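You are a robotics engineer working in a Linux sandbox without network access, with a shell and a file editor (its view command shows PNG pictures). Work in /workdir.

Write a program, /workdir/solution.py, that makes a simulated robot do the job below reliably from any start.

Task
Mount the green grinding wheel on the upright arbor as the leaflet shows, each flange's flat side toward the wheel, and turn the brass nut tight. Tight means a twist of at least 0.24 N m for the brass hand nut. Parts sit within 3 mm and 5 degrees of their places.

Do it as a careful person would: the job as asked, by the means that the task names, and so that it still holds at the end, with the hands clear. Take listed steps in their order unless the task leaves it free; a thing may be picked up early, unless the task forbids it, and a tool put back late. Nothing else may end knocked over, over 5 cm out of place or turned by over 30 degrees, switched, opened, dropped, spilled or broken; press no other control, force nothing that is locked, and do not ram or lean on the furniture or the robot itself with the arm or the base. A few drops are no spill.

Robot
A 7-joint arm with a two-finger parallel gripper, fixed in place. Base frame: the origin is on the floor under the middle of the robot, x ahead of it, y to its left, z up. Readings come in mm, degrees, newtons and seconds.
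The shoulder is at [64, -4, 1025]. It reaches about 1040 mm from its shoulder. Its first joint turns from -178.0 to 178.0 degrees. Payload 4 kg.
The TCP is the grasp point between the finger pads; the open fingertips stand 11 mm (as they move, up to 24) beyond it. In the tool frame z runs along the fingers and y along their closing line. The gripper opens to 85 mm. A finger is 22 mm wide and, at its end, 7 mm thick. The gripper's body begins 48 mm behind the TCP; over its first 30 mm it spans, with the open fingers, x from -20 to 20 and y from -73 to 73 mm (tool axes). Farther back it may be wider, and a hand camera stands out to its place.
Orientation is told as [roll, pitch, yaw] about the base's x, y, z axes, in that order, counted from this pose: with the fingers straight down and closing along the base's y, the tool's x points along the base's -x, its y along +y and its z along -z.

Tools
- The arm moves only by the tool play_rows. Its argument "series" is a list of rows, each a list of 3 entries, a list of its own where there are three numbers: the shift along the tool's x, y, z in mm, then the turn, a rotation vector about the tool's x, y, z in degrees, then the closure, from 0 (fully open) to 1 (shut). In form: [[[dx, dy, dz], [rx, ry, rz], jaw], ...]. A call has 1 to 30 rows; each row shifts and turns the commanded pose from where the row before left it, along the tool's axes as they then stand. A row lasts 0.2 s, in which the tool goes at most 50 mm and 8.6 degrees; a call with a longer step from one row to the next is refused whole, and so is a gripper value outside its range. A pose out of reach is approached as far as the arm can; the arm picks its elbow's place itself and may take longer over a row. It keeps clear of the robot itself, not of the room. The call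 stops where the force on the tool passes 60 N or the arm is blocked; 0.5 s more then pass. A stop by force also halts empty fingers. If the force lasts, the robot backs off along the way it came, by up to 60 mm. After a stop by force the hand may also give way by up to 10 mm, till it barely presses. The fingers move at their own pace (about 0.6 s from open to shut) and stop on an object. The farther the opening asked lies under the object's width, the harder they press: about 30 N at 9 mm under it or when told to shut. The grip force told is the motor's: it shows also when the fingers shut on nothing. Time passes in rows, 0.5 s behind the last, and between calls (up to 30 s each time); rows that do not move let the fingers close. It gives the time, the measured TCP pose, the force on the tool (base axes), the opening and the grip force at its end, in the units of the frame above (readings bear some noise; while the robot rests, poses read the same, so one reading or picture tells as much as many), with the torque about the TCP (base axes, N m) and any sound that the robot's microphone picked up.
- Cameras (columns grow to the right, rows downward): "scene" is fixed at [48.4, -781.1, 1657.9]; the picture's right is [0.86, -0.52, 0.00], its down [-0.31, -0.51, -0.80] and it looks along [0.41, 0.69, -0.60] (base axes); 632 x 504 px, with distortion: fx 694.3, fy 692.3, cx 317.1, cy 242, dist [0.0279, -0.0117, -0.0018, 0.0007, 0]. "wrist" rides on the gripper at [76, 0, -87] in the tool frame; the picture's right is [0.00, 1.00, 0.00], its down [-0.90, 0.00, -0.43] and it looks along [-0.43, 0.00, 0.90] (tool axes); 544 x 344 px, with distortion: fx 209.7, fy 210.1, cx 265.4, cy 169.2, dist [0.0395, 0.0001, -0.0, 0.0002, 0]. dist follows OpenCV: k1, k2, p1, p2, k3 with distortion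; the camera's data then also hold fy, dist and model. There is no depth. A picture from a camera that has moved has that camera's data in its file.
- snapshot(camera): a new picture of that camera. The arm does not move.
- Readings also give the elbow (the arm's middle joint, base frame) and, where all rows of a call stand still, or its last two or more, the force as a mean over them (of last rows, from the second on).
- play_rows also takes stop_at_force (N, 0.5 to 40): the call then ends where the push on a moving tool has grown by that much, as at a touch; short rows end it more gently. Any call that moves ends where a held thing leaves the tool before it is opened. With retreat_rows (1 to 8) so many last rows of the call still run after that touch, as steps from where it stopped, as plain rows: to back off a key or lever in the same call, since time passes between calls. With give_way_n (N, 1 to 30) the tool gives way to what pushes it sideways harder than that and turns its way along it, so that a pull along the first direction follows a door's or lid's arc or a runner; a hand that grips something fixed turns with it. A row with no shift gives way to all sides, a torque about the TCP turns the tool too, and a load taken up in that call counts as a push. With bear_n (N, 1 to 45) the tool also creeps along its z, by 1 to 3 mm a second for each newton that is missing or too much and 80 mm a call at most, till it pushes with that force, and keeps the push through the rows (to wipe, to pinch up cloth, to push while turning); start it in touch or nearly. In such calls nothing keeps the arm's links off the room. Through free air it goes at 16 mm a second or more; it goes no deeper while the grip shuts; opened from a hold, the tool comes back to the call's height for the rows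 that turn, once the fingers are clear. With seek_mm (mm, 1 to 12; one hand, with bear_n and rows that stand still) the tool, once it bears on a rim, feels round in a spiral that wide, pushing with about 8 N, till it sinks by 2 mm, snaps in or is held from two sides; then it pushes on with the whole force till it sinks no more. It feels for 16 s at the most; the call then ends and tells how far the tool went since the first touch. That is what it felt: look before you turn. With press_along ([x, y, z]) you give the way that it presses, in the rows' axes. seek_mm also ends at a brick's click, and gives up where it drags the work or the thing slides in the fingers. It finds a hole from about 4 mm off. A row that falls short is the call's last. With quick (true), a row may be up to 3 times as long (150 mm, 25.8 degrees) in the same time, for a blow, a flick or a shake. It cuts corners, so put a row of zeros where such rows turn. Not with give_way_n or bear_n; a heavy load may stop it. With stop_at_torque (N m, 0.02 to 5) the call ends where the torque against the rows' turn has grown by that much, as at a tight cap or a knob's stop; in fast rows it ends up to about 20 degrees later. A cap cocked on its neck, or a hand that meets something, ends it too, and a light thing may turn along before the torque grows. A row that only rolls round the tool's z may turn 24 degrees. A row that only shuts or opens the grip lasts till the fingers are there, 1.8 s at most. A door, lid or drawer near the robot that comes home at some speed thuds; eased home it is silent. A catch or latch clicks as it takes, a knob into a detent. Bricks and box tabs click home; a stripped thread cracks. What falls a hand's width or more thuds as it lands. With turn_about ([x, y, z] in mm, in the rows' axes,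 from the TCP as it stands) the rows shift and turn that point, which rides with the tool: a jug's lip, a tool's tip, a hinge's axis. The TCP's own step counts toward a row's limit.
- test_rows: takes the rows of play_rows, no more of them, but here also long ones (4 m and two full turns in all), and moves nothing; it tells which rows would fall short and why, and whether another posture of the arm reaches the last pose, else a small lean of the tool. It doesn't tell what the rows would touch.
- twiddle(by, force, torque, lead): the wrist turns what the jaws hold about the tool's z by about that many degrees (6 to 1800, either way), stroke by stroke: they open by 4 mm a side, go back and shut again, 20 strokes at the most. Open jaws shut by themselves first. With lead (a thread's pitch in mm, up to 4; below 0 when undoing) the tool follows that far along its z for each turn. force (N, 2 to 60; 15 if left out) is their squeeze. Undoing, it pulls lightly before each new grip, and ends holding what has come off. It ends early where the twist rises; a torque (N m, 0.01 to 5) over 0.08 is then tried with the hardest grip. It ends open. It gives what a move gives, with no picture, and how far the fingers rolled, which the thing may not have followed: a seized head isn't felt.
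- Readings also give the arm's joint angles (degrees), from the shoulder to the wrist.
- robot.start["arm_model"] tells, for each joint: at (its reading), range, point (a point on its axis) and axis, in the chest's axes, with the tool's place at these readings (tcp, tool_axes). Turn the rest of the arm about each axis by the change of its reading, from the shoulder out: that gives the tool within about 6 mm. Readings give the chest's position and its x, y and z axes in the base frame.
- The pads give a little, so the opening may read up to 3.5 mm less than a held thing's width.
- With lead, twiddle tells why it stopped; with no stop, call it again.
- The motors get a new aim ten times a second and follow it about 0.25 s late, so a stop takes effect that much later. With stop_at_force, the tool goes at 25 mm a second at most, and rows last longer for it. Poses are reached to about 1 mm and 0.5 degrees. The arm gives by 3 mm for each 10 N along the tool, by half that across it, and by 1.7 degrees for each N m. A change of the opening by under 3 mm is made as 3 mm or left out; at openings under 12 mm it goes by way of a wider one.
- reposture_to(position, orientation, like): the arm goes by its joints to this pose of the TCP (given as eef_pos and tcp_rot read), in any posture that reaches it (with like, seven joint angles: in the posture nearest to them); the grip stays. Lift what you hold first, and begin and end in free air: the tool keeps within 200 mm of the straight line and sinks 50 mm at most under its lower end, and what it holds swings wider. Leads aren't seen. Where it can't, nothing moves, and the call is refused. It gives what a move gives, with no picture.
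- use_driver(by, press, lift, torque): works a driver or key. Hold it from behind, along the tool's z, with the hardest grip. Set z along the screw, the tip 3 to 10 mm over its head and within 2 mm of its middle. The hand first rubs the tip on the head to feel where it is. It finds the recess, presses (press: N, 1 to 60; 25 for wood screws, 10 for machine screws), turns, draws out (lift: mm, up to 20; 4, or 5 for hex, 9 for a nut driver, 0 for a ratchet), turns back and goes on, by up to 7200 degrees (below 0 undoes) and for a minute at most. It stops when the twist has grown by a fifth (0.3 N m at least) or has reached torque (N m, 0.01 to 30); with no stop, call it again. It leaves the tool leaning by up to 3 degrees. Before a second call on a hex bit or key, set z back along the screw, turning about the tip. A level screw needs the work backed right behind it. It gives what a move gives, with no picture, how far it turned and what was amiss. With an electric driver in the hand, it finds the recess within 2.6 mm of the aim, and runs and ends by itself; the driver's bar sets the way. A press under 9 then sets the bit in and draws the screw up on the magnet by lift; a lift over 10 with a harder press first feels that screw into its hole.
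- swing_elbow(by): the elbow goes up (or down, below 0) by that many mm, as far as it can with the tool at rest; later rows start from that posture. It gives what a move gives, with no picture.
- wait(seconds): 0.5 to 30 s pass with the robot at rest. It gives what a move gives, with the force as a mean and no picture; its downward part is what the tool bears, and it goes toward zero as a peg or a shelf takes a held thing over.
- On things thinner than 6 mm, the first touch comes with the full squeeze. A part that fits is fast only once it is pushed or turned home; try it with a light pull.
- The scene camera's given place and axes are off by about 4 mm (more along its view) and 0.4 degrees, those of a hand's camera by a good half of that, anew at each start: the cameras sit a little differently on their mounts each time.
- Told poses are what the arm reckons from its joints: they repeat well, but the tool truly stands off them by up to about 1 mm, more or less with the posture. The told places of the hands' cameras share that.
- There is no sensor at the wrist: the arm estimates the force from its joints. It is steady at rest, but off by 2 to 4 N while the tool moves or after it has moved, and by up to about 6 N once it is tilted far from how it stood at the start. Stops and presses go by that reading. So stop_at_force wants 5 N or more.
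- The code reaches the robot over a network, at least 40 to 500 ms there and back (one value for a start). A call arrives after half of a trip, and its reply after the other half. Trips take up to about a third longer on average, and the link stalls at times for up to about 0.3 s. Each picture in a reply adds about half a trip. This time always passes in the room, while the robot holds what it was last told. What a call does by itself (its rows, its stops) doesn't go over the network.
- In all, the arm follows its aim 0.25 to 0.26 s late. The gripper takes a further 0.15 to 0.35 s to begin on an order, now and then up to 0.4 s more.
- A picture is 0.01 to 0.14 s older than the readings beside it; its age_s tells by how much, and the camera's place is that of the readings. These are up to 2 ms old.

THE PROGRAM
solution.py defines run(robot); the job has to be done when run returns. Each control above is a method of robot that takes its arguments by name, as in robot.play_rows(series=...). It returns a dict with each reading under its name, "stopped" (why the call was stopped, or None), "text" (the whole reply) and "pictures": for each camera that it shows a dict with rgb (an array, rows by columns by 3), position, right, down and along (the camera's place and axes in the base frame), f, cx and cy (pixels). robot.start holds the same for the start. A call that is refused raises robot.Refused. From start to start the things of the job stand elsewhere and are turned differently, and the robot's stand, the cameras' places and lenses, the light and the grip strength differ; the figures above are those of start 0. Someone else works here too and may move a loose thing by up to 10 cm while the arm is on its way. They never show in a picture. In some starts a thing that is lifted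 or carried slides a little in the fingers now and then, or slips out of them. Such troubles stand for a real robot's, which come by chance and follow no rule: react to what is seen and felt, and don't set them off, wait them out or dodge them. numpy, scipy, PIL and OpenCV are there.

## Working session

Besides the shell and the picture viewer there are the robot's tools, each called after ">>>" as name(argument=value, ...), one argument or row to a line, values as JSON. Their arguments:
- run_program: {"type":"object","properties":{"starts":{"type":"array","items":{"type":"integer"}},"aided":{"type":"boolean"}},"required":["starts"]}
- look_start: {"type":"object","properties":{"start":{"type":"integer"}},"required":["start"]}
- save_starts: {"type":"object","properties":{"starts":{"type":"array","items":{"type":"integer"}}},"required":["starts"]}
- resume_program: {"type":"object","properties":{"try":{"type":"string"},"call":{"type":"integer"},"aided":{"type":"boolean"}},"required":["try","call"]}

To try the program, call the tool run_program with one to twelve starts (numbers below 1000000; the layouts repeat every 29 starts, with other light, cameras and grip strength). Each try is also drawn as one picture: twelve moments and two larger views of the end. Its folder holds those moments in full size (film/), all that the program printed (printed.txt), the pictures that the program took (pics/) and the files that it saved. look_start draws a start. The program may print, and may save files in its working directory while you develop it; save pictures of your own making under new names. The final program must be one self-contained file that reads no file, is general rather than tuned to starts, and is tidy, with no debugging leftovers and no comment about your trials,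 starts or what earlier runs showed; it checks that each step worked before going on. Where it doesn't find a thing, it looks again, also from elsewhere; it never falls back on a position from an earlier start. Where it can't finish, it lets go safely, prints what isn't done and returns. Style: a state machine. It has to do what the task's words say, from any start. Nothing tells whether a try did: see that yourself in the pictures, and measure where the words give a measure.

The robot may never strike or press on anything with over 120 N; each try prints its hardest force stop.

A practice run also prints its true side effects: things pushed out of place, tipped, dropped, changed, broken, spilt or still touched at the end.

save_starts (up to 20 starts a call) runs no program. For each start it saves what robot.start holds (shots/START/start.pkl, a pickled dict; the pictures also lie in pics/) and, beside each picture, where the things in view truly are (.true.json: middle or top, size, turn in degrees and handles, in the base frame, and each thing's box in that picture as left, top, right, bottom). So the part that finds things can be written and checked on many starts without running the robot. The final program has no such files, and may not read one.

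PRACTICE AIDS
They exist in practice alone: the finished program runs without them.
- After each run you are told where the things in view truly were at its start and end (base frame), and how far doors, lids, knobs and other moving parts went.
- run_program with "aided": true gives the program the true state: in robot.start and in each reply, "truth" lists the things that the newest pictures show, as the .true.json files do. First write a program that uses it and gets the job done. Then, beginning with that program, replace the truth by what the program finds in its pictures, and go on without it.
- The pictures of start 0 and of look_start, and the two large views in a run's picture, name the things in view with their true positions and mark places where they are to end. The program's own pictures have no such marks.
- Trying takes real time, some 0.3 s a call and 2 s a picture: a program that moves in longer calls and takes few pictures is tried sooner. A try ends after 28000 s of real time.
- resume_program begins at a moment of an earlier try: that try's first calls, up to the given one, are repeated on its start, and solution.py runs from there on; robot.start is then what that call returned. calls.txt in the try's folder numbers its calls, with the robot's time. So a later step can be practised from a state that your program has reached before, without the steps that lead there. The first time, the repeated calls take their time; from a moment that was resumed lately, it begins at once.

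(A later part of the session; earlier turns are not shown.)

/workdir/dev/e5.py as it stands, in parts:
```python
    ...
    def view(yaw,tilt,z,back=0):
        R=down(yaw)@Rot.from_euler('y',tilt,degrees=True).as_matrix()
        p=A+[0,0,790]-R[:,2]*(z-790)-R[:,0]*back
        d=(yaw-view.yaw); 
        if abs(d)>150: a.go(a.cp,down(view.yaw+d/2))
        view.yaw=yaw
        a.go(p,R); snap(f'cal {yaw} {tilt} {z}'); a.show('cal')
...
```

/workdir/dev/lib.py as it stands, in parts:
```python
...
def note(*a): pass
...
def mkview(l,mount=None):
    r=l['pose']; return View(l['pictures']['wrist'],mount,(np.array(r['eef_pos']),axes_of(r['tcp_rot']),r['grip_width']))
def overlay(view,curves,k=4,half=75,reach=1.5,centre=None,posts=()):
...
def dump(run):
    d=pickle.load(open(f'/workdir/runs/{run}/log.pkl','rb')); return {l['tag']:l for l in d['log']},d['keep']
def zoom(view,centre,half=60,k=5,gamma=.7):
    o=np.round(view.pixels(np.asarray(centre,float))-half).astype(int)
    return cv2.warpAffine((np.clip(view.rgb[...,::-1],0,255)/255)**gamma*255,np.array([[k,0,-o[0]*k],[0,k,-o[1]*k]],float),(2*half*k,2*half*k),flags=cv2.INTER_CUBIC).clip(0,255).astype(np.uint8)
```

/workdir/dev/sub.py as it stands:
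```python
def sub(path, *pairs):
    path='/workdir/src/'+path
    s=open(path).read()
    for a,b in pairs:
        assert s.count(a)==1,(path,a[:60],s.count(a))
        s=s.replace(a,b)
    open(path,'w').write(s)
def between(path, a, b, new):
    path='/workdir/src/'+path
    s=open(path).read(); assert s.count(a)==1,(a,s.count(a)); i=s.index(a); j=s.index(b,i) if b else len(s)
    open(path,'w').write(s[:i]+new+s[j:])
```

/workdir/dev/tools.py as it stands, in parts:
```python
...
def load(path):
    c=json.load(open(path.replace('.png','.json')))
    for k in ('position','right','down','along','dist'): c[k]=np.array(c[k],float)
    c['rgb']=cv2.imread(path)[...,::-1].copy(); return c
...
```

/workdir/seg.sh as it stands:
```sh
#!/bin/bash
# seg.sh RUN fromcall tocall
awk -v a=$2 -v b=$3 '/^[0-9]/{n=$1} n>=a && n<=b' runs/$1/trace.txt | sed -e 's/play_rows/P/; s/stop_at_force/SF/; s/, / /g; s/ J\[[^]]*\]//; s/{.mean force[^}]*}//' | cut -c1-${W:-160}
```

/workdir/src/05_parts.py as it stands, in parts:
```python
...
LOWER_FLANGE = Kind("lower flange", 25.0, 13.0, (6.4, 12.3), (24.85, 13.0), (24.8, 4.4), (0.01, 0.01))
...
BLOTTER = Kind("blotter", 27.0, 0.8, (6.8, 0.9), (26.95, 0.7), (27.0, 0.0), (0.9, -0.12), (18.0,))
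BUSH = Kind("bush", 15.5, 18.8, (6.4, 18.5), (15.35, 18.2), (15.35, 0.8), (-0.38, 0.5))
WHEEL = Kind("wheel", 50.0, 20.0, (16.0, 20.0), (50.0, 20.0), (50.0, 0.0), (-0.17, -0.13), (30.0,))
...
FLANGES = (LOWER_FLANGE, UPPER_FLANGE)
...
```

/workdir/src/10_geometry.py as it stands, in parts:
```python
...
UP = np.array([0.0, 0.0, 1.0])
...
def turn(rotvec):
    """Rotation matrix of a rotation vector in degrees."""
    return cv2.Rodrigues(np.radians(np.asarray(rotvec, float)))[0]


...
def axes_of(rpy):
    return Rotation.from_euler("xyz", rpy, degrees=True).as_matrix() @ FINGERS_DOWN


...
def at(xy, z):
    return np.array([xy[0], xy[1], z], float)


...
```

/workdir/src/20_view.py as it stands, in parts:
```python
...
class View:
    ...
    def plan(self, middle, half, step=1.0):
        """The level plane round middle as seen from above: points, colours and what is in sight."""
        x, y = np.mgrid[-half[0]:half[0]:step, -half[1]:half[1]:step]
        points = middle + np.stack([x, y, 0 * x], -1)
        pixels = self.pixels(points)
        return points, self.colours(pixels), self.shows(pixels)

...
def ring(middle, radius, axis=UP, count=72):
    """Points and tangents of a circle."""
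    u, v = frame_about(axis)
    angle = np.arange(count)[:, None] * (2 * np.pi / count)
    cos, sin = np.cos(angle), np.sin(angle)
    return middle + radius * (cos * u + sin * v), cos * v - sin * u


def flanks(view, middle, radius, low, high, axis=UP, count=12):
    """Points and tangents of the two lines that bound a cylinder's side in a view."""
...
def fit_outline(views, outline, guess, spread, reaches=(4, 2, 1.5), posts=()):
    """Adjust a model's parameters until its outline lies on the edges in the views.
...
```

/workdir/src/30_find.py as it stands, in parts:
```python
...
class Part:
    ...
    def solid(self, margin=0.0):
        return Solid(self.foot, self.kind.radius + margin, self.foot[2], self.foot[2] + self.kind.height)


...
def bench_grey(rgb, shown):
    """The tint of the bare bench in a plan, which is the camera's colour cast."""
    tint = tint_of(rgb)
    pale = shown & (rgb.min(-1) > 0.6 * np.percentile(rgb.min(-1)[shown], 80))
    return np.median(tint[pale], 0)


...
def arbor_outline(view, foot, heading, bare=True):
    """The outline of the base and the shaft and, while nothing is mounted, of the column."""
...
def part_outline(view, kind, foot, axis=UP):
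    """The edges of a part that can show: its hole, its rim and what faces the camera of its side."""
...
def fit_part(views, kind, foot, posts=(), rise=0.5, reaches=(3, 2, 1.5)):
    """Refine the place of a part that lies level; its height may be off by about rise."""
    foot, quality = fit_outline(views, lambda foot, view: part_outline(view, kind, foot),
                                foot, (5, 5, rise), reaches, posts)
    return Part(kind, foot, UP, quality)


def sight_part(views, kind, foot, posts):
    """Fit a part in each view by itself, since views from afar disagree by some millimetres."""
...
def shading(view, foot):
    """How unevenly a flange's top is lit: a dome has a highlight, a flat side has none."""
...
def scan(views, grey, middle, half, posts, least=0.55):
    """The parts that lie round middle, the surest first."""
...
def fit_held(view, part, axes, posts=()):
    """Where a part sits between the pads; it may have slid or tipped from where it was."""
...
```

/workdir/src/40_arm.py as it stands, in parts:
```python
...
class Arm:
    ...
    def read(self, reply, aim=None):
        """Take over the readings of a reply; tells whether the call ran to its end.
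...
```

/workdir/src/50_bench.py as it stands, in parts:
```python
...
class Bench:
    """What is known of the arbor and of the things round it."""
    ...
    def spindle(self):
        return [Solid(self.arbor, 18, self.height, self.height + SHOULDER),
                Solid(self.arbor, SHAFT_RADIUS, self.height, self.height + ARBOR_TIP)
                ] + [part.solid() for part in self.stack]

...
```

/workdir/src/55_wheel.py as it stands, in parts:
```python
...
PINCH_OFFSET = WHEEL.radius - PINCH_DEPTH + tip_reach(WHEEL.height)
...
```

```bash
cd /workdir/dev; cat > t_wbias2.py <<'E'
import sys,glob,re,pickle,numpy as np
np.set_printoptions(suppress=True,precision=1)
def nums(s): return np.array([float(x) for x in re.findall(r'-?\d+\.?\d*',s)])
R=[]
for d in sorted(sum([glob.glob(f'/workdir/runs/{r}_start*') for r in sys.argv[1:]],[])):
    L=open(d+'/trace.txt').read().split('\n')
    if '# STATE lower_wheel' not in L: continue
    i=L.index('# STATE lower_wheel'); log=pickle.load(open(d+'/log.pkl','rb'))
    snaps={e['tag']:e for e in log['log']}
    s=nums([l for l in L[:i] if l.startswith('# seated')][-1]); arbor=(s[:3]-s[4:7])[:2]
    fa=nums([l for l in L[:i] if l.startswith('# arbor')][-1]); ax=arbor+(fa[:2] if fa[3]>0.5 else 0)
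    p0=None;gaps=[]
    held=[nums(l) for l in L[i-5:i+12] if l.startswith('# held')]
    for l in L[i:]:
        if re.match(r'\d+ snap',l) and p0 is None:
            e=snaps[int(l.split()[0])]; p0=np.array(e['pose']['eef_pos']); T={t['name']:t for t in e.get('truth',[])}; rot=e['pose']['tcp_rot']
        if re.match(r'\d+ play',l): p=nums(re.search(r' p\[[^]]*\]',l).group(0))
        if l.startswith('# gap'):
            gaps.append((nums(l),p))
        if 'leave_wheel' in l or 'SETBACK' in l: break
    w=np.array(T['green grinding wheel']['centre'],float)
    a=np.array([t for e in log['log'] for t in e.get('truth',[]) if 'reducing' in t['name']][-1]['centre'])[:2]
    side=1 if rot[0]>0 else -1; h=np.radians(rot[2]+90*side)
    A=np.array([[np.cos(h),np.sin(h)],[-np.sin(h),np.cos(h)]])
    g,p1=gaps[0]
    tw=(w+p1-p0)[:2]; ew=ax+g[1:3]
    row=np.r_[A@(arbor-a),A@(ax-a),A@(ew-tw),A@(w-p0)[:2],A@(ew-p1[:2])]
    R.append(row)
    print(d[14:].ljust(11),'%2d'%side,'arb',row[:2],'side',row[2:4],'whl',row[4:6],'true off',row[6:8],'est',row[8:],'sw',held[-1][4],held[-1][5])
print(np.mean(R,0),np.std(R,0))
E
python3 t_wbias2.py 016 018 019 | sed 's/  */ /g; s/\[ /[/g'
```

```text
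016_start10 -1 arb [-1.4 1. ] side [-0.3 2. ] whl [0.8 1.3] true off [56.3 -1.6] est [57.1 -0.3] sw -0.2 0.74
016_start11 1 arb [-1.9 1.5] side [-1.9 1.5] whl [0.5 -0.7] true off [58. 1.4] est [58.4 0.7] sw -0.31 0.7
016_start12 1 arb [-0.5 -0.6] side [0.5 -1.1] whl [0.5 -1. ] true off [57.9 1.5] est [58.4 0.5] sw -0.39 0.81
016_start13 1 arb [-0.8 -0.6] side [-2.2 0.8] whl [2.6 -2.6] true off [59.6 2. ] est [62.1 -0.6] sw -0.2 0.73
016_start14 -1 arb [0.1 -0.4] side [-1.9 -0.6] whl [2.7 0.4] true off [53.5 -0.7] est [56.2 -0.3] sw -0.28 0.8
016_start15 -1 arb [-0.9 -1.2] side [-0.4 -0.8] whl [-0.3 -0.5] true off [56.2 0. ] est [55.9 -0.4] sw -0.3 0.81
016_start16 -1 arb [-0.2 -0. ] side [0.3 -0. ] whl [2.9 2. ] true off [55.1 -2.4] est [58. -0.3] sw -0.47 0.78
016_start17 -1 arb [-0.3 0.9] side [0.1 -0.1] whl [0.4 1.2] true off [57.1 -2. ] est [57.5 -0.8] sw -0.55 0.85
016_start18 -1 arb [-0.2 -0.2] side [0.9 0.7] whl [-0.1 -0.4] true off [55.5 -1.4] est [55.4 -1.8] sw -0.18 0.76
016_start19 1 arb [-0.3 -1. ] side [0.5 -1.9] whl [1.9 -2.6] true off [56.7 2.5] est [58.6 -0.1] sw -0.35 0.79
018_start11 -1 arb [0.3 0.6] side [0.9 0.9] whl [2. 1.5] true off [54.5 -2.4] est [56.5 -0.8] sw -0.07 0.89
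018_start12 1 arb [-0.3 -0.7] side [0.5 -0.8] whl [3.6 -1.1] true off [58. 1.5] est [61.6 0.5] sw -0.11 0.74
018_start16 -1 arb [-0.3 -0.1] side [1.1 1.2] whl [1.7 2.1] true off [57. -3.3] est [58.7 -1.2] sw -0.41 0.76
018_start18 -1 arb [-0.3 0.2] side [-0.9 -1.6] whl [2.3 -0.1] true off [54.4 -1.2] est [56.7 -1.3] sw -0.27 0.82
018_start20 -1 arb [-0.3 2.1] side [0.7 0.5] whl [2.8 1.1] true off [54.9 -1.9] est [57.7 -0.8] sw -0.25 0.77
018_start21 -1 arb [-0.1 1.3] side [-1.9 1.8] whl [-0.4 2.1] true off [57. -2.8] est [56.6 -0.7] sw -0.28 0.77
018_start22 -1 arb [1. -1.4] side [1.5 -0.7] whl [2.3 0.3] true off [55.2 -1.5] est [57.5 -1.2] sw -0.31 0.76
018_start23 -1 arb [-0.5 -0.4] side [-0. 0.6] whl [2.2 2.5] true off [55.8 -2.1] est [58. 0.4] sw -0.03 0.78
018_start25 -1 arb [0.6 0.9] side [1.6 -0.2] whl [1.6 0.5] true off [54.9 -1.7] est [56.6 -1.2] sw -0.33 0.8
018_start26 -1 arb [-0.1 -0.2] side [-0.9 0.4] whl [-0.7 1.2] true off [56.5 -2. ] est [55.9 -0.7] sw -0.25 0.81
018_start28 -1 arb [-0.7 -1.1] side [0.1 -1.7] whl [-0.1 -1.8] true off [56.8 1.8] est [56.6 -0. ] sw -0.12 0.86
018_start9 -1 arb [-0.6 0. ] side [0.2 1.6] whl [2.8 3.5] true off [56. -2.3] est [58.9 1.3] sw -0.05 0.87
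019_start11 -1 arb [0.1 0.7] side [0.8 0.8] whl [1.7 1.1] true off [54.7 -1.2] est [56.4 -0.2] sw -0.07 0.9
019_start15 -1 arb [-0.7 -1. ] side [0.1 -1.6] whl [1.4 -1.1] true off [55.6 1. ] est [57. -0.1] sw -0.2 0.82
019_start16 -1 arb [-0.4 -0.1] side [0.1 0.3] whl [2.3 1.8] true off [57.1 -2.5] est [59.4 -0.7] sw -0.36 0.79
019_start24 1 arb [-0.6 -0.4] side [-0.7 0.1] whl [5.5 -1.4] true off [57.1 2.1] est [62.6 0.7] sw -0.07 0.8
019_start27 -1 arb [0.1 -0.8] side [-1.4 -1. ] whl [5.6 1.4] true off [56.9 -1.2] est [62.5 0.2] sw -0.12 0.79
019_start29 -1 arb [-0.5 0.9] side [0.4 1. ] whl [2.4 3. ] true off [58.5 -4.1] est [61. -1.] sw -0.12 0.77
019_start30 -1 arb [-0.8 -1.7] side [-0.6 -0.3] whl [-1.6 0.3] true off [57.5 -0.3] est [55.9 0. ] sw -0.44 0.83
019_start31 -1 arb [-0.1 -0. ] side [-0.5 -0.4] whl [-0.8 0.4] true off [58. -0.6] est [57.2 -0.2] sw -0.42 0.84
019_start32 -1 arb [-0.6 0.9] side [-0.2 0.4] whl [1.7 2.7] true off [56.8 -3.2] est [58.5 -0.5] sw -0.45 0.69
019_start33 -1 arb [1.1 -1. ] side [1.5 1.8] whl [2.5 0.3] true off [54.8 -1.2] est [57.3 -0.9] sw -0.04 0.66
019_start34 -1 arb [-0.7 1.1] side [-0.7 1.1] whl [2. 0.9] true off [56. -1.7] est [58. -0.9] sw -0.36 0.79
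019_start37 -1 arb [0.3 1. ] side [-0.3 0.2] whl [-0.6 0.8] true off [56.4 -1.1] est [55.9 -0.2] sw -0.34 0.77
[-0.3 0. -0.1 0.1 1.6 0.6 56.4 -1. 58. -0.4] [0.6 0.9 1. 1.1 1.6 1.5 1.3 1.7 1.9 0.7]
```

```bash
cd /workdir; grep -h "held wheel" runs/019_start27/trace.txt runs/019_start24/trace.txt runs/016_start13/trace.txt; cat dev/lib.py
```

```text
# held wheel ([-0.14 -1.43 -0.60 0.00 -0.31] 0.67) ([-0.59 -1.32 5.53 -0.30 -0.10] 0.78)
# held wheel ([0.40 0.15 -0.32 0.05 -0.12] 0.79) ([0.35 0.26 0.17 -0.08 -0.09] 0.80)
# held wheel ([0.29 0.37 1.87 1.11 -0.26] 0.71) ([0.64 0.22 5.40 1.09 -0.05] 0.82)
# held wheel ([0.08 0.33 0.11 -0.03 -0.07] 0.80) ([-1.34 0.38 -2.54 0.08 0.03] 0.80)
# held wheel ([1.11 -0.11 -1.80 0.79 -0.01] 0.56) ([-1.33 0.62 5.46 1.19 -0.25] 0.75)
# held wheel ([0.70 0.51 -0.50 -0.24 -0.20] 0.73) ([1.38 0.37 1.05 -0.16 -0.17] 0.81)
from tools import load, tile, glob, pickle, json, os, sys
import time
def note(*a): pass
for _f in sorted(glob.glob('/workdir/src/[0-9]*.py')): exec(compile(open(_f).read(),_f,'exec'))
np.set_printoptions(precision=2,suppress=True,linewidth=220)
def shots(run):
    L=pickle.load(open(f'/workdir/runs/{run}/log.pkl','rb'))
    return [l for l in L if 'tag' in l]
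def mkview(l,mount=None):
    r=l['pose']; return View(l['pictures']['wrist'],mount,(np.array(r['eef_pos']),axes_of(r['tcp_rot']),r['grip_width']))
def overlay(view,curves,k=4,half=75,reach=1.5,centre=None,posts=()):
    P,T=(np.vstack([c[i] for c in curves]) for i in (0,1)); ok=np.concatenate([c[2] for c in curves])&~hidden(view.place,P,posts)
    uv=view.pixels(P); c=np.median(uv,0) if centre is None else centre; o=np.round(c-half).astype(int)
    im=cv2.warpAffine(np.clip(view.rgb[...,::-1],0,255)**.7*5.4,np.array([[k,0,-o[0]*k],[0,k,-o[1]*k]],float),(2*half*k,2*half*k),flags=cv2.INTER_CUBIC).clip(0,255).astype(np.uint8)
    f,n,s=view.edges(P,T,reach); ok=ok&view.shows(uv)
    for q,ff,ss in zip(uv[ok],f[ok],s[ok]):
        good=ss>.035 and np.linalg.norm(ff-q)<.7
        cv2.circle(im,tuple(np.round((q-o)*k).astype(int).tolist()),1,(0,255,0) if good else (0,0,255),-1)
    return im
def dump(run):
    d=pickle.load(open(f'/workdir/runs/{run}/log.pkl','rb')); return {l['tag']:l for l in d['log']},d['keep']
def zoom(view,centre,half=60,k=5,gamma=.7):
    o=np.round(view.pixels(np.asarray(centre,float))-half).astype(int)
    return cv2.warpAffine((np.clip(view.rgb[...,::-1],0,255)/255)**gamma*255,np.array([[k,0,-o[0]*k],[0,k,-o[1]*k]],float),(2*half*k,2*half*k),flags=cv2.INTER_CUBIC).clip(0,255).astype(np.uint8)
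```

```bash
cd /workdir/dev; cat > t_wh.py <<'E'
from lib import *
ims=[]
for run in ('019_start27','019_start24'):
    log,keep=dump(run)
    hs=[h for h in keep['hovers'] if h[0]=='wheel']
    name,foot,axis,n,mount=hs[0]
    l=log[n]; v=mkview(l,mount); ax=axes_of(l['pose']['tcp_rot'])
    p=Part(WHEEL,foot,axis); f=fit_held(v,p,ax)
    for q in (p,f):
        ims.append(overlay(v,part_outline(v,WHEEL,q.foot,q.axis),k=3,half=85))
cv2.imwrite('/workdir/pics/wh.png',np.hstack(ims))
E
python3 t_wh.py
```

```text
(no output)
```

View /workdir/pics/wh.png

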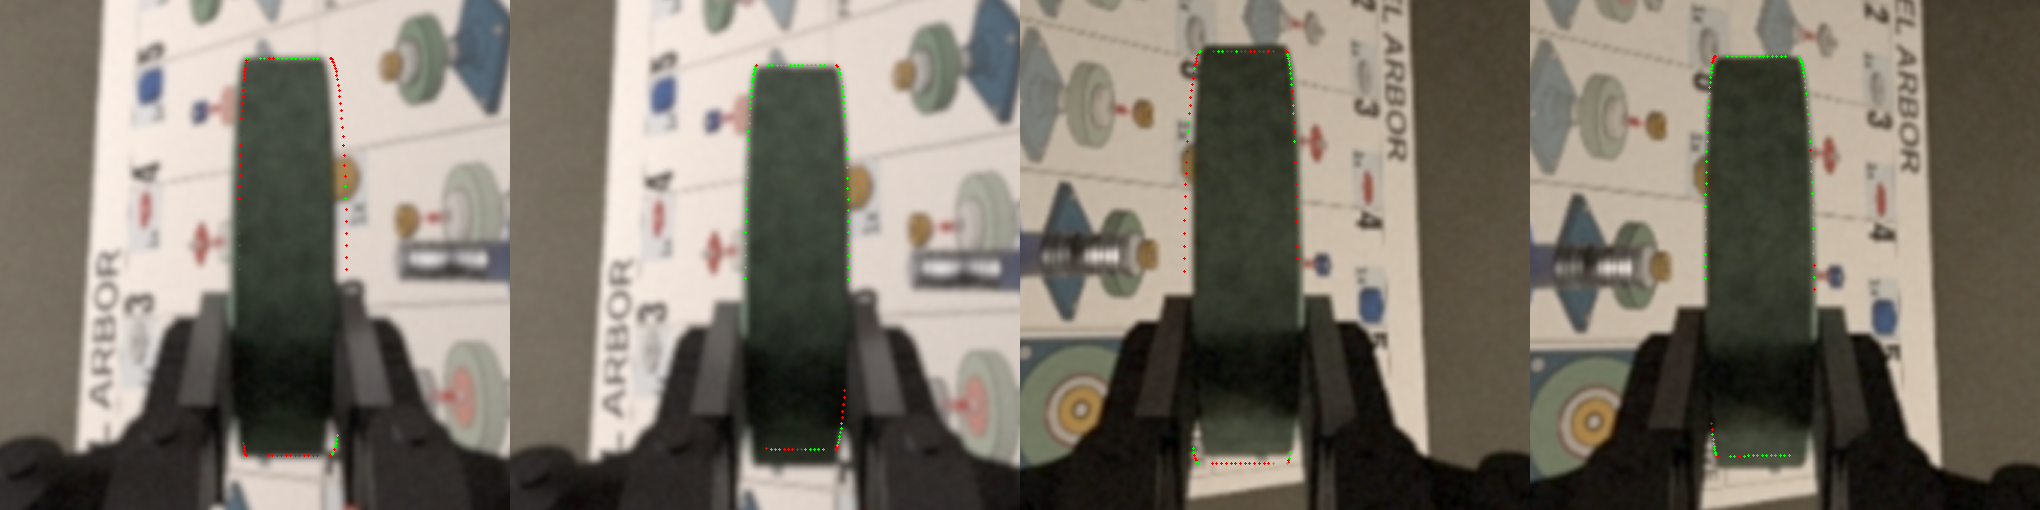

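```bash
cd /workdir/dev; cat > t_wh2.py <<'E'
from lib import *
def fit_wheel(view, part, axes, posts, sw, thick):
    kind=WHEEL; pivot = part.foot + part.axis * kind.height / 2
    def pose(value):
        axis = turn(axes[:, 0] * value[3]+axes[:,2]*value[6]) @ part.axis
        return pivot + axes @ value[:3] - axis * kind.height / 2, axis
    def outline(value, view):
        s=value[4]; t=value[5]+s
        k=replace(kind,radius=50+s,rim=(50+s,20+t),heel=(50+s,-t))
        return part_outline(view,k,*pose(value))
    def fit(guess, spread, reaches): return fit_outline([view], outline, guess, spread, reaches, posts)
    a=max((fit([x,0,z,0,-.2,0,0],[3,2,3,1,sw,thick,.5],(5,3,2,1.5)) for x,z in ((0,0),(4,0),(-4,0),(0,5))),key=lambda f:f[1])
    return pose(a[0])[0],a
data=[]
for d in sorted(glob.glob('/workdir/runs/01[689]_start*')):
    log,keep=dump(d.split('/')[-1])
    hs=[h for h in keep.get('hovers',[]) if h[0]=='wheel'][:2]
    for name,foot,axis,n,mount in hs:
        l=log[n]; ax=axes_of(l['pose']['tcp_rot']); p=np.array(l['pose']['eef_pos'])
        T=[t for t in l.get('truth',[]) if t['name']=='green grinding wheel']
        if not T: continue
        data.append((d[14:],mkview(l,mount),ax,p,np.array(T[0]['centre'],float)))
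for sw,th in ((.3,.01),(.1,.3),(.3,.15)):
    E=[]
    for name,v,ax,p,tw in data:
        side=np.sign(ax[2,1]); axis=ax[:,1]*side
        foot,a=fit_wheel(v,Part(WHEEL,p+ax[:,2]*PINCH_OFFSET-axis*10,axis),ax,(),sw,th)
        E.append(np.r_[(foot+axis*10-tw)@ax,(p+ax[:,2]*PINCH_OFFSET-tw)@ax,a[0][3:],a[1]])
    E=np.array(E); print(sw,th,'\n',E.mean(0),'\n',E.std(0),'\n',np.abs(E).max(0))
E
python3 t_wh2.py
```

```text
Traceback (most recent call last):
  File "/workdir/dev/t_wh2.py", line 27, in <module>
    foot,a=fit_wheel(v,Part(WHEEL,p+ax[:,2]*PINCH_OFFSET-axis*10,axis),ax,(),sw,th)
           ~~~~~~~~~^^^^^^^^^^^^^^^^^^^^^^^^^^^^^^^^^^^^^^^^^^^^^^^^^^^^^^^^^^^^^^^
  File "/workdir/dev/t_wh2.py", line 12, in fit_wheel
    a=max((fit([x,0,z,0,-.2,0,0],[3,2,3,1,sw,thick,.5],(5,3,2,1.5)) for x,z in ((0,0),(4,0),(-4,0),(0,5))),key=lambda f:f[1])
  File "/workdir/dev/t_wh2.py", line 12, in <genexpr>
    a=max((fit([x,0,z,0,-.2,0,0],[3,2,3,1,sw,thick,.5],(5,3,2,1.5)) for x,z in ((0,0),(4,0),(-4,0),(0,5))),key=lambda f:f[1])
           ~~~^^^^^^^^^^^^^^^^^^^^^^^^^^^^^^^^^^^^^^^^^^^^^^^^^^^^^
  File "/workdir/dev/t_wh2.py", line 11, in fit
    def fit(guess, spread, reaches): return fit_outline([view], outline, guess, spread, reaches, posts)
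                                            ~~~~~~~~~~~^^^^^^^^^^^^^^^^^^^^^^^^^^^^^^^^^^^^^^^^^^^^^^^^
  File "/workdir/src/20_view.py", line 158, in fit_outline
    slopes = np.stack([misses(value + step) - miss for step in np.diag(spread * 1e-3)], 1) * 1e3
                       ~~~~~~^^^^^^^^^^^^^^
  File "/workdir/src/20_view.py", line 154, in misses
    return np.concatenate([((view.pixels(curves(trial, view)[0][use]) - found) * normal).sum(1)
                                         ~~~~~~~~~~~~~~~~~~~~~~^^^^^
IndexError: boolean index did not match indexed array along axis 0; size of axis is 342 but size of corresponding boolean axis is 340
```

```bash
cd /workdir/dev; python3 - <<'E'
from sub import *
between('30_find.py','def part_outline','def roundness','''def part_outline(view, kind, foot, axis=UP, swell=0.0):
    """The edges of a part that can show: its hole, its rim and what faces the camera of its side.
    Blur makes a part look a little larger or smaller than it is, by swell."""
    from_above = bool((view.place - foot) @ axis > kind.height + 5)
    thicker = 0.0 if from_above else swell

    def circle(radius, height, count, always):
        middle = foot + axis * height
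        points, tangents = ring(middle, radius, axis, count)
        return points, tangents, always | (((view.place - points) * (points - middle)).sum(1) > 0)

    count = int(2.4 * kind.radius) + 20
    hole = circle(*kind.hole, 60 if kind in FLANGES else 36, True)
    curves = [(*hole[:2], hole[2] & from_above),
              circle(kind.rim[0] + swell, kind.rim[1] + thicker, count, from_above)]
    if kind.height > 2:
        curves.append(circle(kind.heel[0] + swell, kind.heel[1] - thicker, count, False))
    if kind is WHEEL:
        curves.append((*flanks(view, foot, kind.radius + swell, 3, kind.height - 3, axis, 20),
                       np.full(40, not from_above)))
    return curves


''')
E
python3 - <<'E'
import re
s=open('/workdir/dev/t_wh2.py').read()
s=s.replace("""        s=value[4]; t=value[5]+s
        k=replace(kind,radius=50+s,rim=(50+s,20+t),heel=(50+s,-t))
        return part_outline(view,k,*pose(value))""","""        return part_outline(view,kind,*pose(value),value[4])""")
s=s.replace("((.3,.01),(.1,.3),(.3,.15))","((.3,.01),(.12,.3))")
open('/workdir/dev/t_wh2.py','w').write(s)
E
python3 t_wh2.py
```

```text
0.3 0.01 
 [ 0.    0.19 -0.47 -1.54  0.15  0.94  0.03 -0.41  0.   -0.01  0.87] 
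 [1.24 0.96 1.49 1.13 0.51 1.33 0.71 0.2  0.   0.51 0.04] 
 [6.   2.51 6.16 4.13 1.5  3.8  1.79 0.73 0.   1.61 0.94]
0.12 0.3 
 [-0.04  0.18 -0.38 -1.54  0.15  0.94  0.03 -0.38  0.   -0.01  0.86] 
 [1.06 0.98 1.25 1.13 0.51 1.33 0.73 0.15 0.   0.52 0.04] 
 [2.89 2.58 2.85 4.13 1.5  3.8  1.83 0.66 0.   1.62 0.94]
```

```bash
cd /workdir/dev; python3 - <<'E'
from sub import *
between('30_find.py','def fit_held',None,'''def fit_held(view, part, axes, posts=()):
    """Where a part sits between the pads; it may have slid or tipped from where it was."""
    kind = part.kind
    pivot = part.foot + part.axis * kind.height / 2

    def pose(value):
        axis = turn(axes[:, 0 if kind is WHEEL else 1] * value[3]) @ part.axis
        return pivot + axes @ value[:3] - axis * kind.height / 2, axis

    def fit(guess, spread, reaches):
        return fit_outline([view], lambda value, view: part_outline(view, kind, *pose(value), value[4]),
                           guess, spread, reaches, posts)

    if kind is WHEEL:
        in_place = fit([0, 0, 0, 0, -0.35], [2, 2, 2, 0.6, 0.15], (5, 3, 2, 1.5))
    else:
        in_place = fit(np.zeros(5), [1, 1, 0.4, 0.6, 0.12], (3, 2, 1.5))
    guesses = [(x, 0, z, tip, in_place[0][4]) for x, z, tip in (
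        (0, 0, 0), (0, 4, 0), (0, 8, 0), (0, -4, 0), (5, 0, 0), (-5, 0, 0), (0, 2, 14), (0, 2, -14))]
    slid = max((fit(guess, [2, 1, 4, 6, 0.12], (6, 4, 2, 1.5)) for guess in guesses), key=lambda found: found[1])
    note('held', kind.name, in_place, slid)  #D
    value, share = slid if slid[1] > in_place[1] + 0.1 else in_place
    return Part(kind, *pose(value), share)
''')
E
cat > t_wh3.py <<'E'
from lib import *
import re
def nums(s): return np.array([float(x) for x in re.findall(r'-?\d+\.?\d*',s)])
E=[]
for d in sorted(glob.glob('/workdir/runs/01[689]_start*')):
    log,keep=dump(d.split('/')[-1]); L=open(d+'/trace.txt').read().split('\n')
    hs=[h for h in keep.get('hovers',[]) if h[0]=='wheel'][:2]
    if len(hs)<2: continue
    i=L.index('# STATE lower_wheel')
    s=nums([l for l in L[:i] if l.startswith('# seated')][-1]); arbor=at((s[:3]-s[4:7])[:2],keep['cal'][1][2])
    a=np.array([t for e in log.values() for t in e.get('truth',[]) if 'reducing' in t['name']][-1]['centre'],float)
    n1,n2=hs[0][3],hs[1][3]; mount=hs[0][4]
    V=[mkview(log[n],mount) for n in (n1-2,n1,n2)]
    l=log[n1]; ax=axes_of(l['pose']['tcp_rot']); p=np.array(l['pose']['eef_pos'])
    side=np.sign(ax[2,1]); axis=ax[:,1]*side
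    w=fit_held(V[1],Part(WHEEL,p+ax[:,2]*(PINCH_OFFSET-1)+1.5*ax[:,0]-axis*10,axis),ax)
    tw=np.array([t for t in l['truth'] if t['name']=='green grinding wheel'][0]['centre'],float)
    l2=log[n2]; tw2=np.array([t for t in l2['truth'] if t['name']=='green grinding wheel'][0]['centre'],float)-np.array(l2['pose']['eef_pos'])+p
    tw=(tw+tw2)/2
    ew=(w.foot+w.axis*10-tw)@ax
    z=arbor[2]; stack=[Part(LOWER_FLANGE,arbor+UP*50,UP),Part(BLOTTER,arbor+UP*63,UP),Part(BUSH,arbor+UP*63.8,UP)]
    posts=[t.solid(1) for t in stack]
    def fa(spread,bush):
        def outline(f,view):
            c=arbor_outline(view,f,keep['cal'][2],False)
            if bush: c=c+[(*flanks(view,f,15.4,67,79),np.ones(24,bool)),(*flanks(view,f,24.8,56,62,count=6),np.ones(12,bool))]
            return c
        f,sh=fit_outline(V[:2],outline,arbor,spread,(3,2,1.5),[t.solid(-1) for t in stack] if bush else posts); return (f if sh>.5 else arbor),sh
    row=[ew[[0,2]],((arbor-a)@ax)[[0,2]]]
    for sp,b in (((1.5,1.5,.7),0),((1.5,1.5,1.5),1),((3,3,3),1)):
        f,sh=fa(sp,b); row.append(np.r_[(ew-(f-a)@ax)[[0,2]],sh])
    row.append((ew-(arbor-a)@ax)[[0,2]])
    E.append(np.concatenate(row))
E=np.array(E); print(E.mean(0),'\n',E.std(0),'\n',np.abs(E).max(0))
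E
python3 t_wh3.py
```

```text
[ 0.09 -0.59 -0.11 -0.26  0.31 -0.55  0.72  0.4  -0.79  0.7   0.4  -0.79  0.7   0.19 -0.34] 
 [1.01 1.25 0.98 0.59 0.79 1.38 0.13 0.77 1.15 0.12 0.78 1.16 0.12 0.96 1.15] 
 [2.65 3.06 2.25 2.04 1.63 3.56 0.87 1.78 3.37 0.84 1.79 3.39 0.85 2.45 2.79]
```

```bash
cd /workdir; W=130 ./seg.sh 019_start24 68 112 | grep -v " P " | cut -c1-330 | head -50; W=400 ./seg.sh 019_start32 143 170 | grep -v " P " | head -30
```

```text
68 snap wrist
    truth paper blotter [585.0 80.0 803.0] tilt 0
# seated <blotter [584.57 78.71 803.81] q0.96> [-0.19 -0.61 0.32]
# tint blotter [0.98 -0.18]
# STATE choose
# STATE grasp
# grasp cost 135.07 324 0
# choice (331.88 0)
71 snap wrist
# again <bush [680.24 87.17 740.38] q0.82> [0.45 1.43 -0.10]
# tint bush [-0.37 0.50]
# SETBACK things have been moved
# STATE survey
73 snap wrist
75 snap wrist
77 snap wrist
79 snap wrist
81 snap wrist
# stock (<nut [681.19 -65.10 740.49] q0.92> <blotter [492.17 194.03 758.48] q0.91> <upper flange [435.67 330.57 740.48] q0.91> <bu
# STATE choose
# STATE grasp
# grasp cost 132.38 324 0
# choice (331.82 0)
84 snap wrist
# again <bush [680.26 87.38 739.90] q0.80> [1.18 2.36 -0.59]
# tint bush [-0.40 0.51]
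# SETBACK things have been moved
# STATE survey
86 snap wrist
88 snap wrist
90 snap wrist
92 snap wrist
94 snap wrist
# stock (<blotter [492.22 193.74 758.47] q0.91> <bush [680.27 84.93 740.48] q0.90> <nut [680.85 -65.49 740.48] q0.89> <upper flang
# STATE choose
# STATE grasp
# grasp cost 137.07 324 0
# choice (331.80 0)
97 snap wrist
# again <bush [679.81 87.13 739.83] q0.85> [-0.45 2.20 -0.66]
# tint bush [-0.39 0.52]
# SETBACK things have been moved
# STATE survey
99 snap wrist
101 snap wrist
103 snap wrist
105 snap wrist
107 snap wrist
# stock (<bush [679.85 85.22 740.49] q0.93> <nut [681.28 -65.42 740.48] q0.92> <blotter [492.31 194.13 758.47] q0.91> <upper flang
# STATE choose
# STATE carry
# SETBACK the upper flange has slipped
# STATE after_slip
# STATE inspect
147 snap wrist
    truth wheel flange [662.0 67.0 747.0] tilt 0
# seated <upper flange [635.25 177.67 827.01] q0.47> [0.16 -3.39 1.01]
149 snap wrist
# seated <upper flange [637.86 178.87 826.19] q0.45> [2.77 -2.19 0.20]
# SETBACK the upper flange is not on the arbor
# STATE survey
151 snap wrist
153 snap wrist
155 snap wrist
157 snap wrist
159 snap wrist
# stock (<nut [511.33 47.39 741.38] q0.86> <lower flange [663.31 68.63 741.37] q0.80>) (([575.10 -166.44 741.38] 4 741.38 773.38 (123.00 67.50) -0.00) ([518.85 -125.19 741.38] 4 741.38 773.38 (95.90 39.52) 28.30) ([557.10 -169.44 741.38] 4 741.38 773.38 (58.50 108.00) 90.00) ([572.10 -172.44 741.38] 4 741.38 773.38 (123.00 52.50) 0.00) ([572.09 -152.56 741.38] 4 741.38 773.38 (123.30 28.34) 0.84))
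# STATE choose
# SETBACK the upper flange is not to be seen
# STATE survey
161 snap wrist
163 snap wrist
165 snap wrist
167 snap wrist
169 snap wrist
# stock (<nut [511.28 47.41 741.38] q0.83> <upper flange [663.19 67.88 741.37] q0.77>) (([575.10 -137.94 741.38] 4 741.38 773.38 (123.00 42.00) -0.00) ([566.10 -167.94 741.38] 4 741.38 773.38 (117.00 60.00) 0.00) ([570.60 -172.44 741.38] 4 741.38 773.38 (55.50 124.50) 90.00))
# STATE choose
# STATE grasp
# grasp cost 6.34 300 0
# choice (306.42 0)
```

```bash
cd /workdir/dev; cat > t_24.py <<'E'
from lib import *
log,keep=dump('019_start24'); mount,arbor,heading=keep['cal']
v=mkview(log[71],mount); 
hi=mkview([l for l in log.values() if l['state']=='measure_arbor'][2],mount)
grey=bench_grey(*hi.plan(arbor-[60,0,0],(150,300),3.0)[1:])
b=Bench(arbor,heading,grey)
print(arbor,[ (p.kind.name,p.foot,round(p.quality,2)) for p in scan([v],grey,at((680,87),arbor[2]),(90,90),b.spindle(),0.62)])
im1=cv2.resize(np.clip(v.rgb[...,::-1],0,255).astype(np.uint8),None,fx=1.5,fy=1.5)
log,keep=dump('019_start32'); mount,arbor,heading=keep['cal']
ims=[]
for tags in ((151,153,155,157,159),(161,163,165,167,169)):
    V=[mkview(log[n],mount) for n in tags]; foot=at((663,68),arbor[2]); posts=Bench(arbor,heading,grey).spindle()
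    print([round(sight_part(V,k,foot,posts).quality,2) for k in FLANGES],[round(shading(v,foot),2) for v in V], [[round(fit_part([v],k,foot,posts,.1).quality,2) for k in FLANGES] for v in V])
    ims.append(np.hstack([zoom(v,foot+UP*8,32,4) for v in V]))
im2=np.vstack(ims); im2=cv2.resize(im2,None,fx=516/512,fy=516/512)
cv2.imwrite('/workdir/pics/t24.png',np.hstack([im1,im2[:516]]))
E
python3 t_24.py
```

```text
[586.18  79.31 740.48] [('bush', array([679.53,  85.94, 740.48]), np.float64(0.81)), ('nut', array([787.61,  -2.29, 740.49]), np.float64(0.66))]
[np.float64(0.61), np.float64(0.7)] [np.float64(0.2), np.float64(0.53), np.float64(0.41), np.float64(0.89), np.float64(0.78)] [[np.float64(0.47), np.float64(0.42)], [np.float64(0.46), np.float64(0.77)], [np.float64(0.6), np.float64(0.6)], [np.float64(0.63), np.float64(0.63)], [np.float64(0.53), np.float64(0.57)]]
[np.float64(0.57), np.float64(0.71)] [np.float64(0.58), np.float64(0.65), np.float64(0.47), np.float64(1.14), np.float64(0.7)] [[np.float64(0.3), np.float64(0.29)], [np.float64(0.45), np.float64(0.71)], [np.float64(0.52), np.float64(0.72)], [np.float64(0.55), np.float64(0.54)], [np.float64(0.6), np.float64(0.62)]]
```

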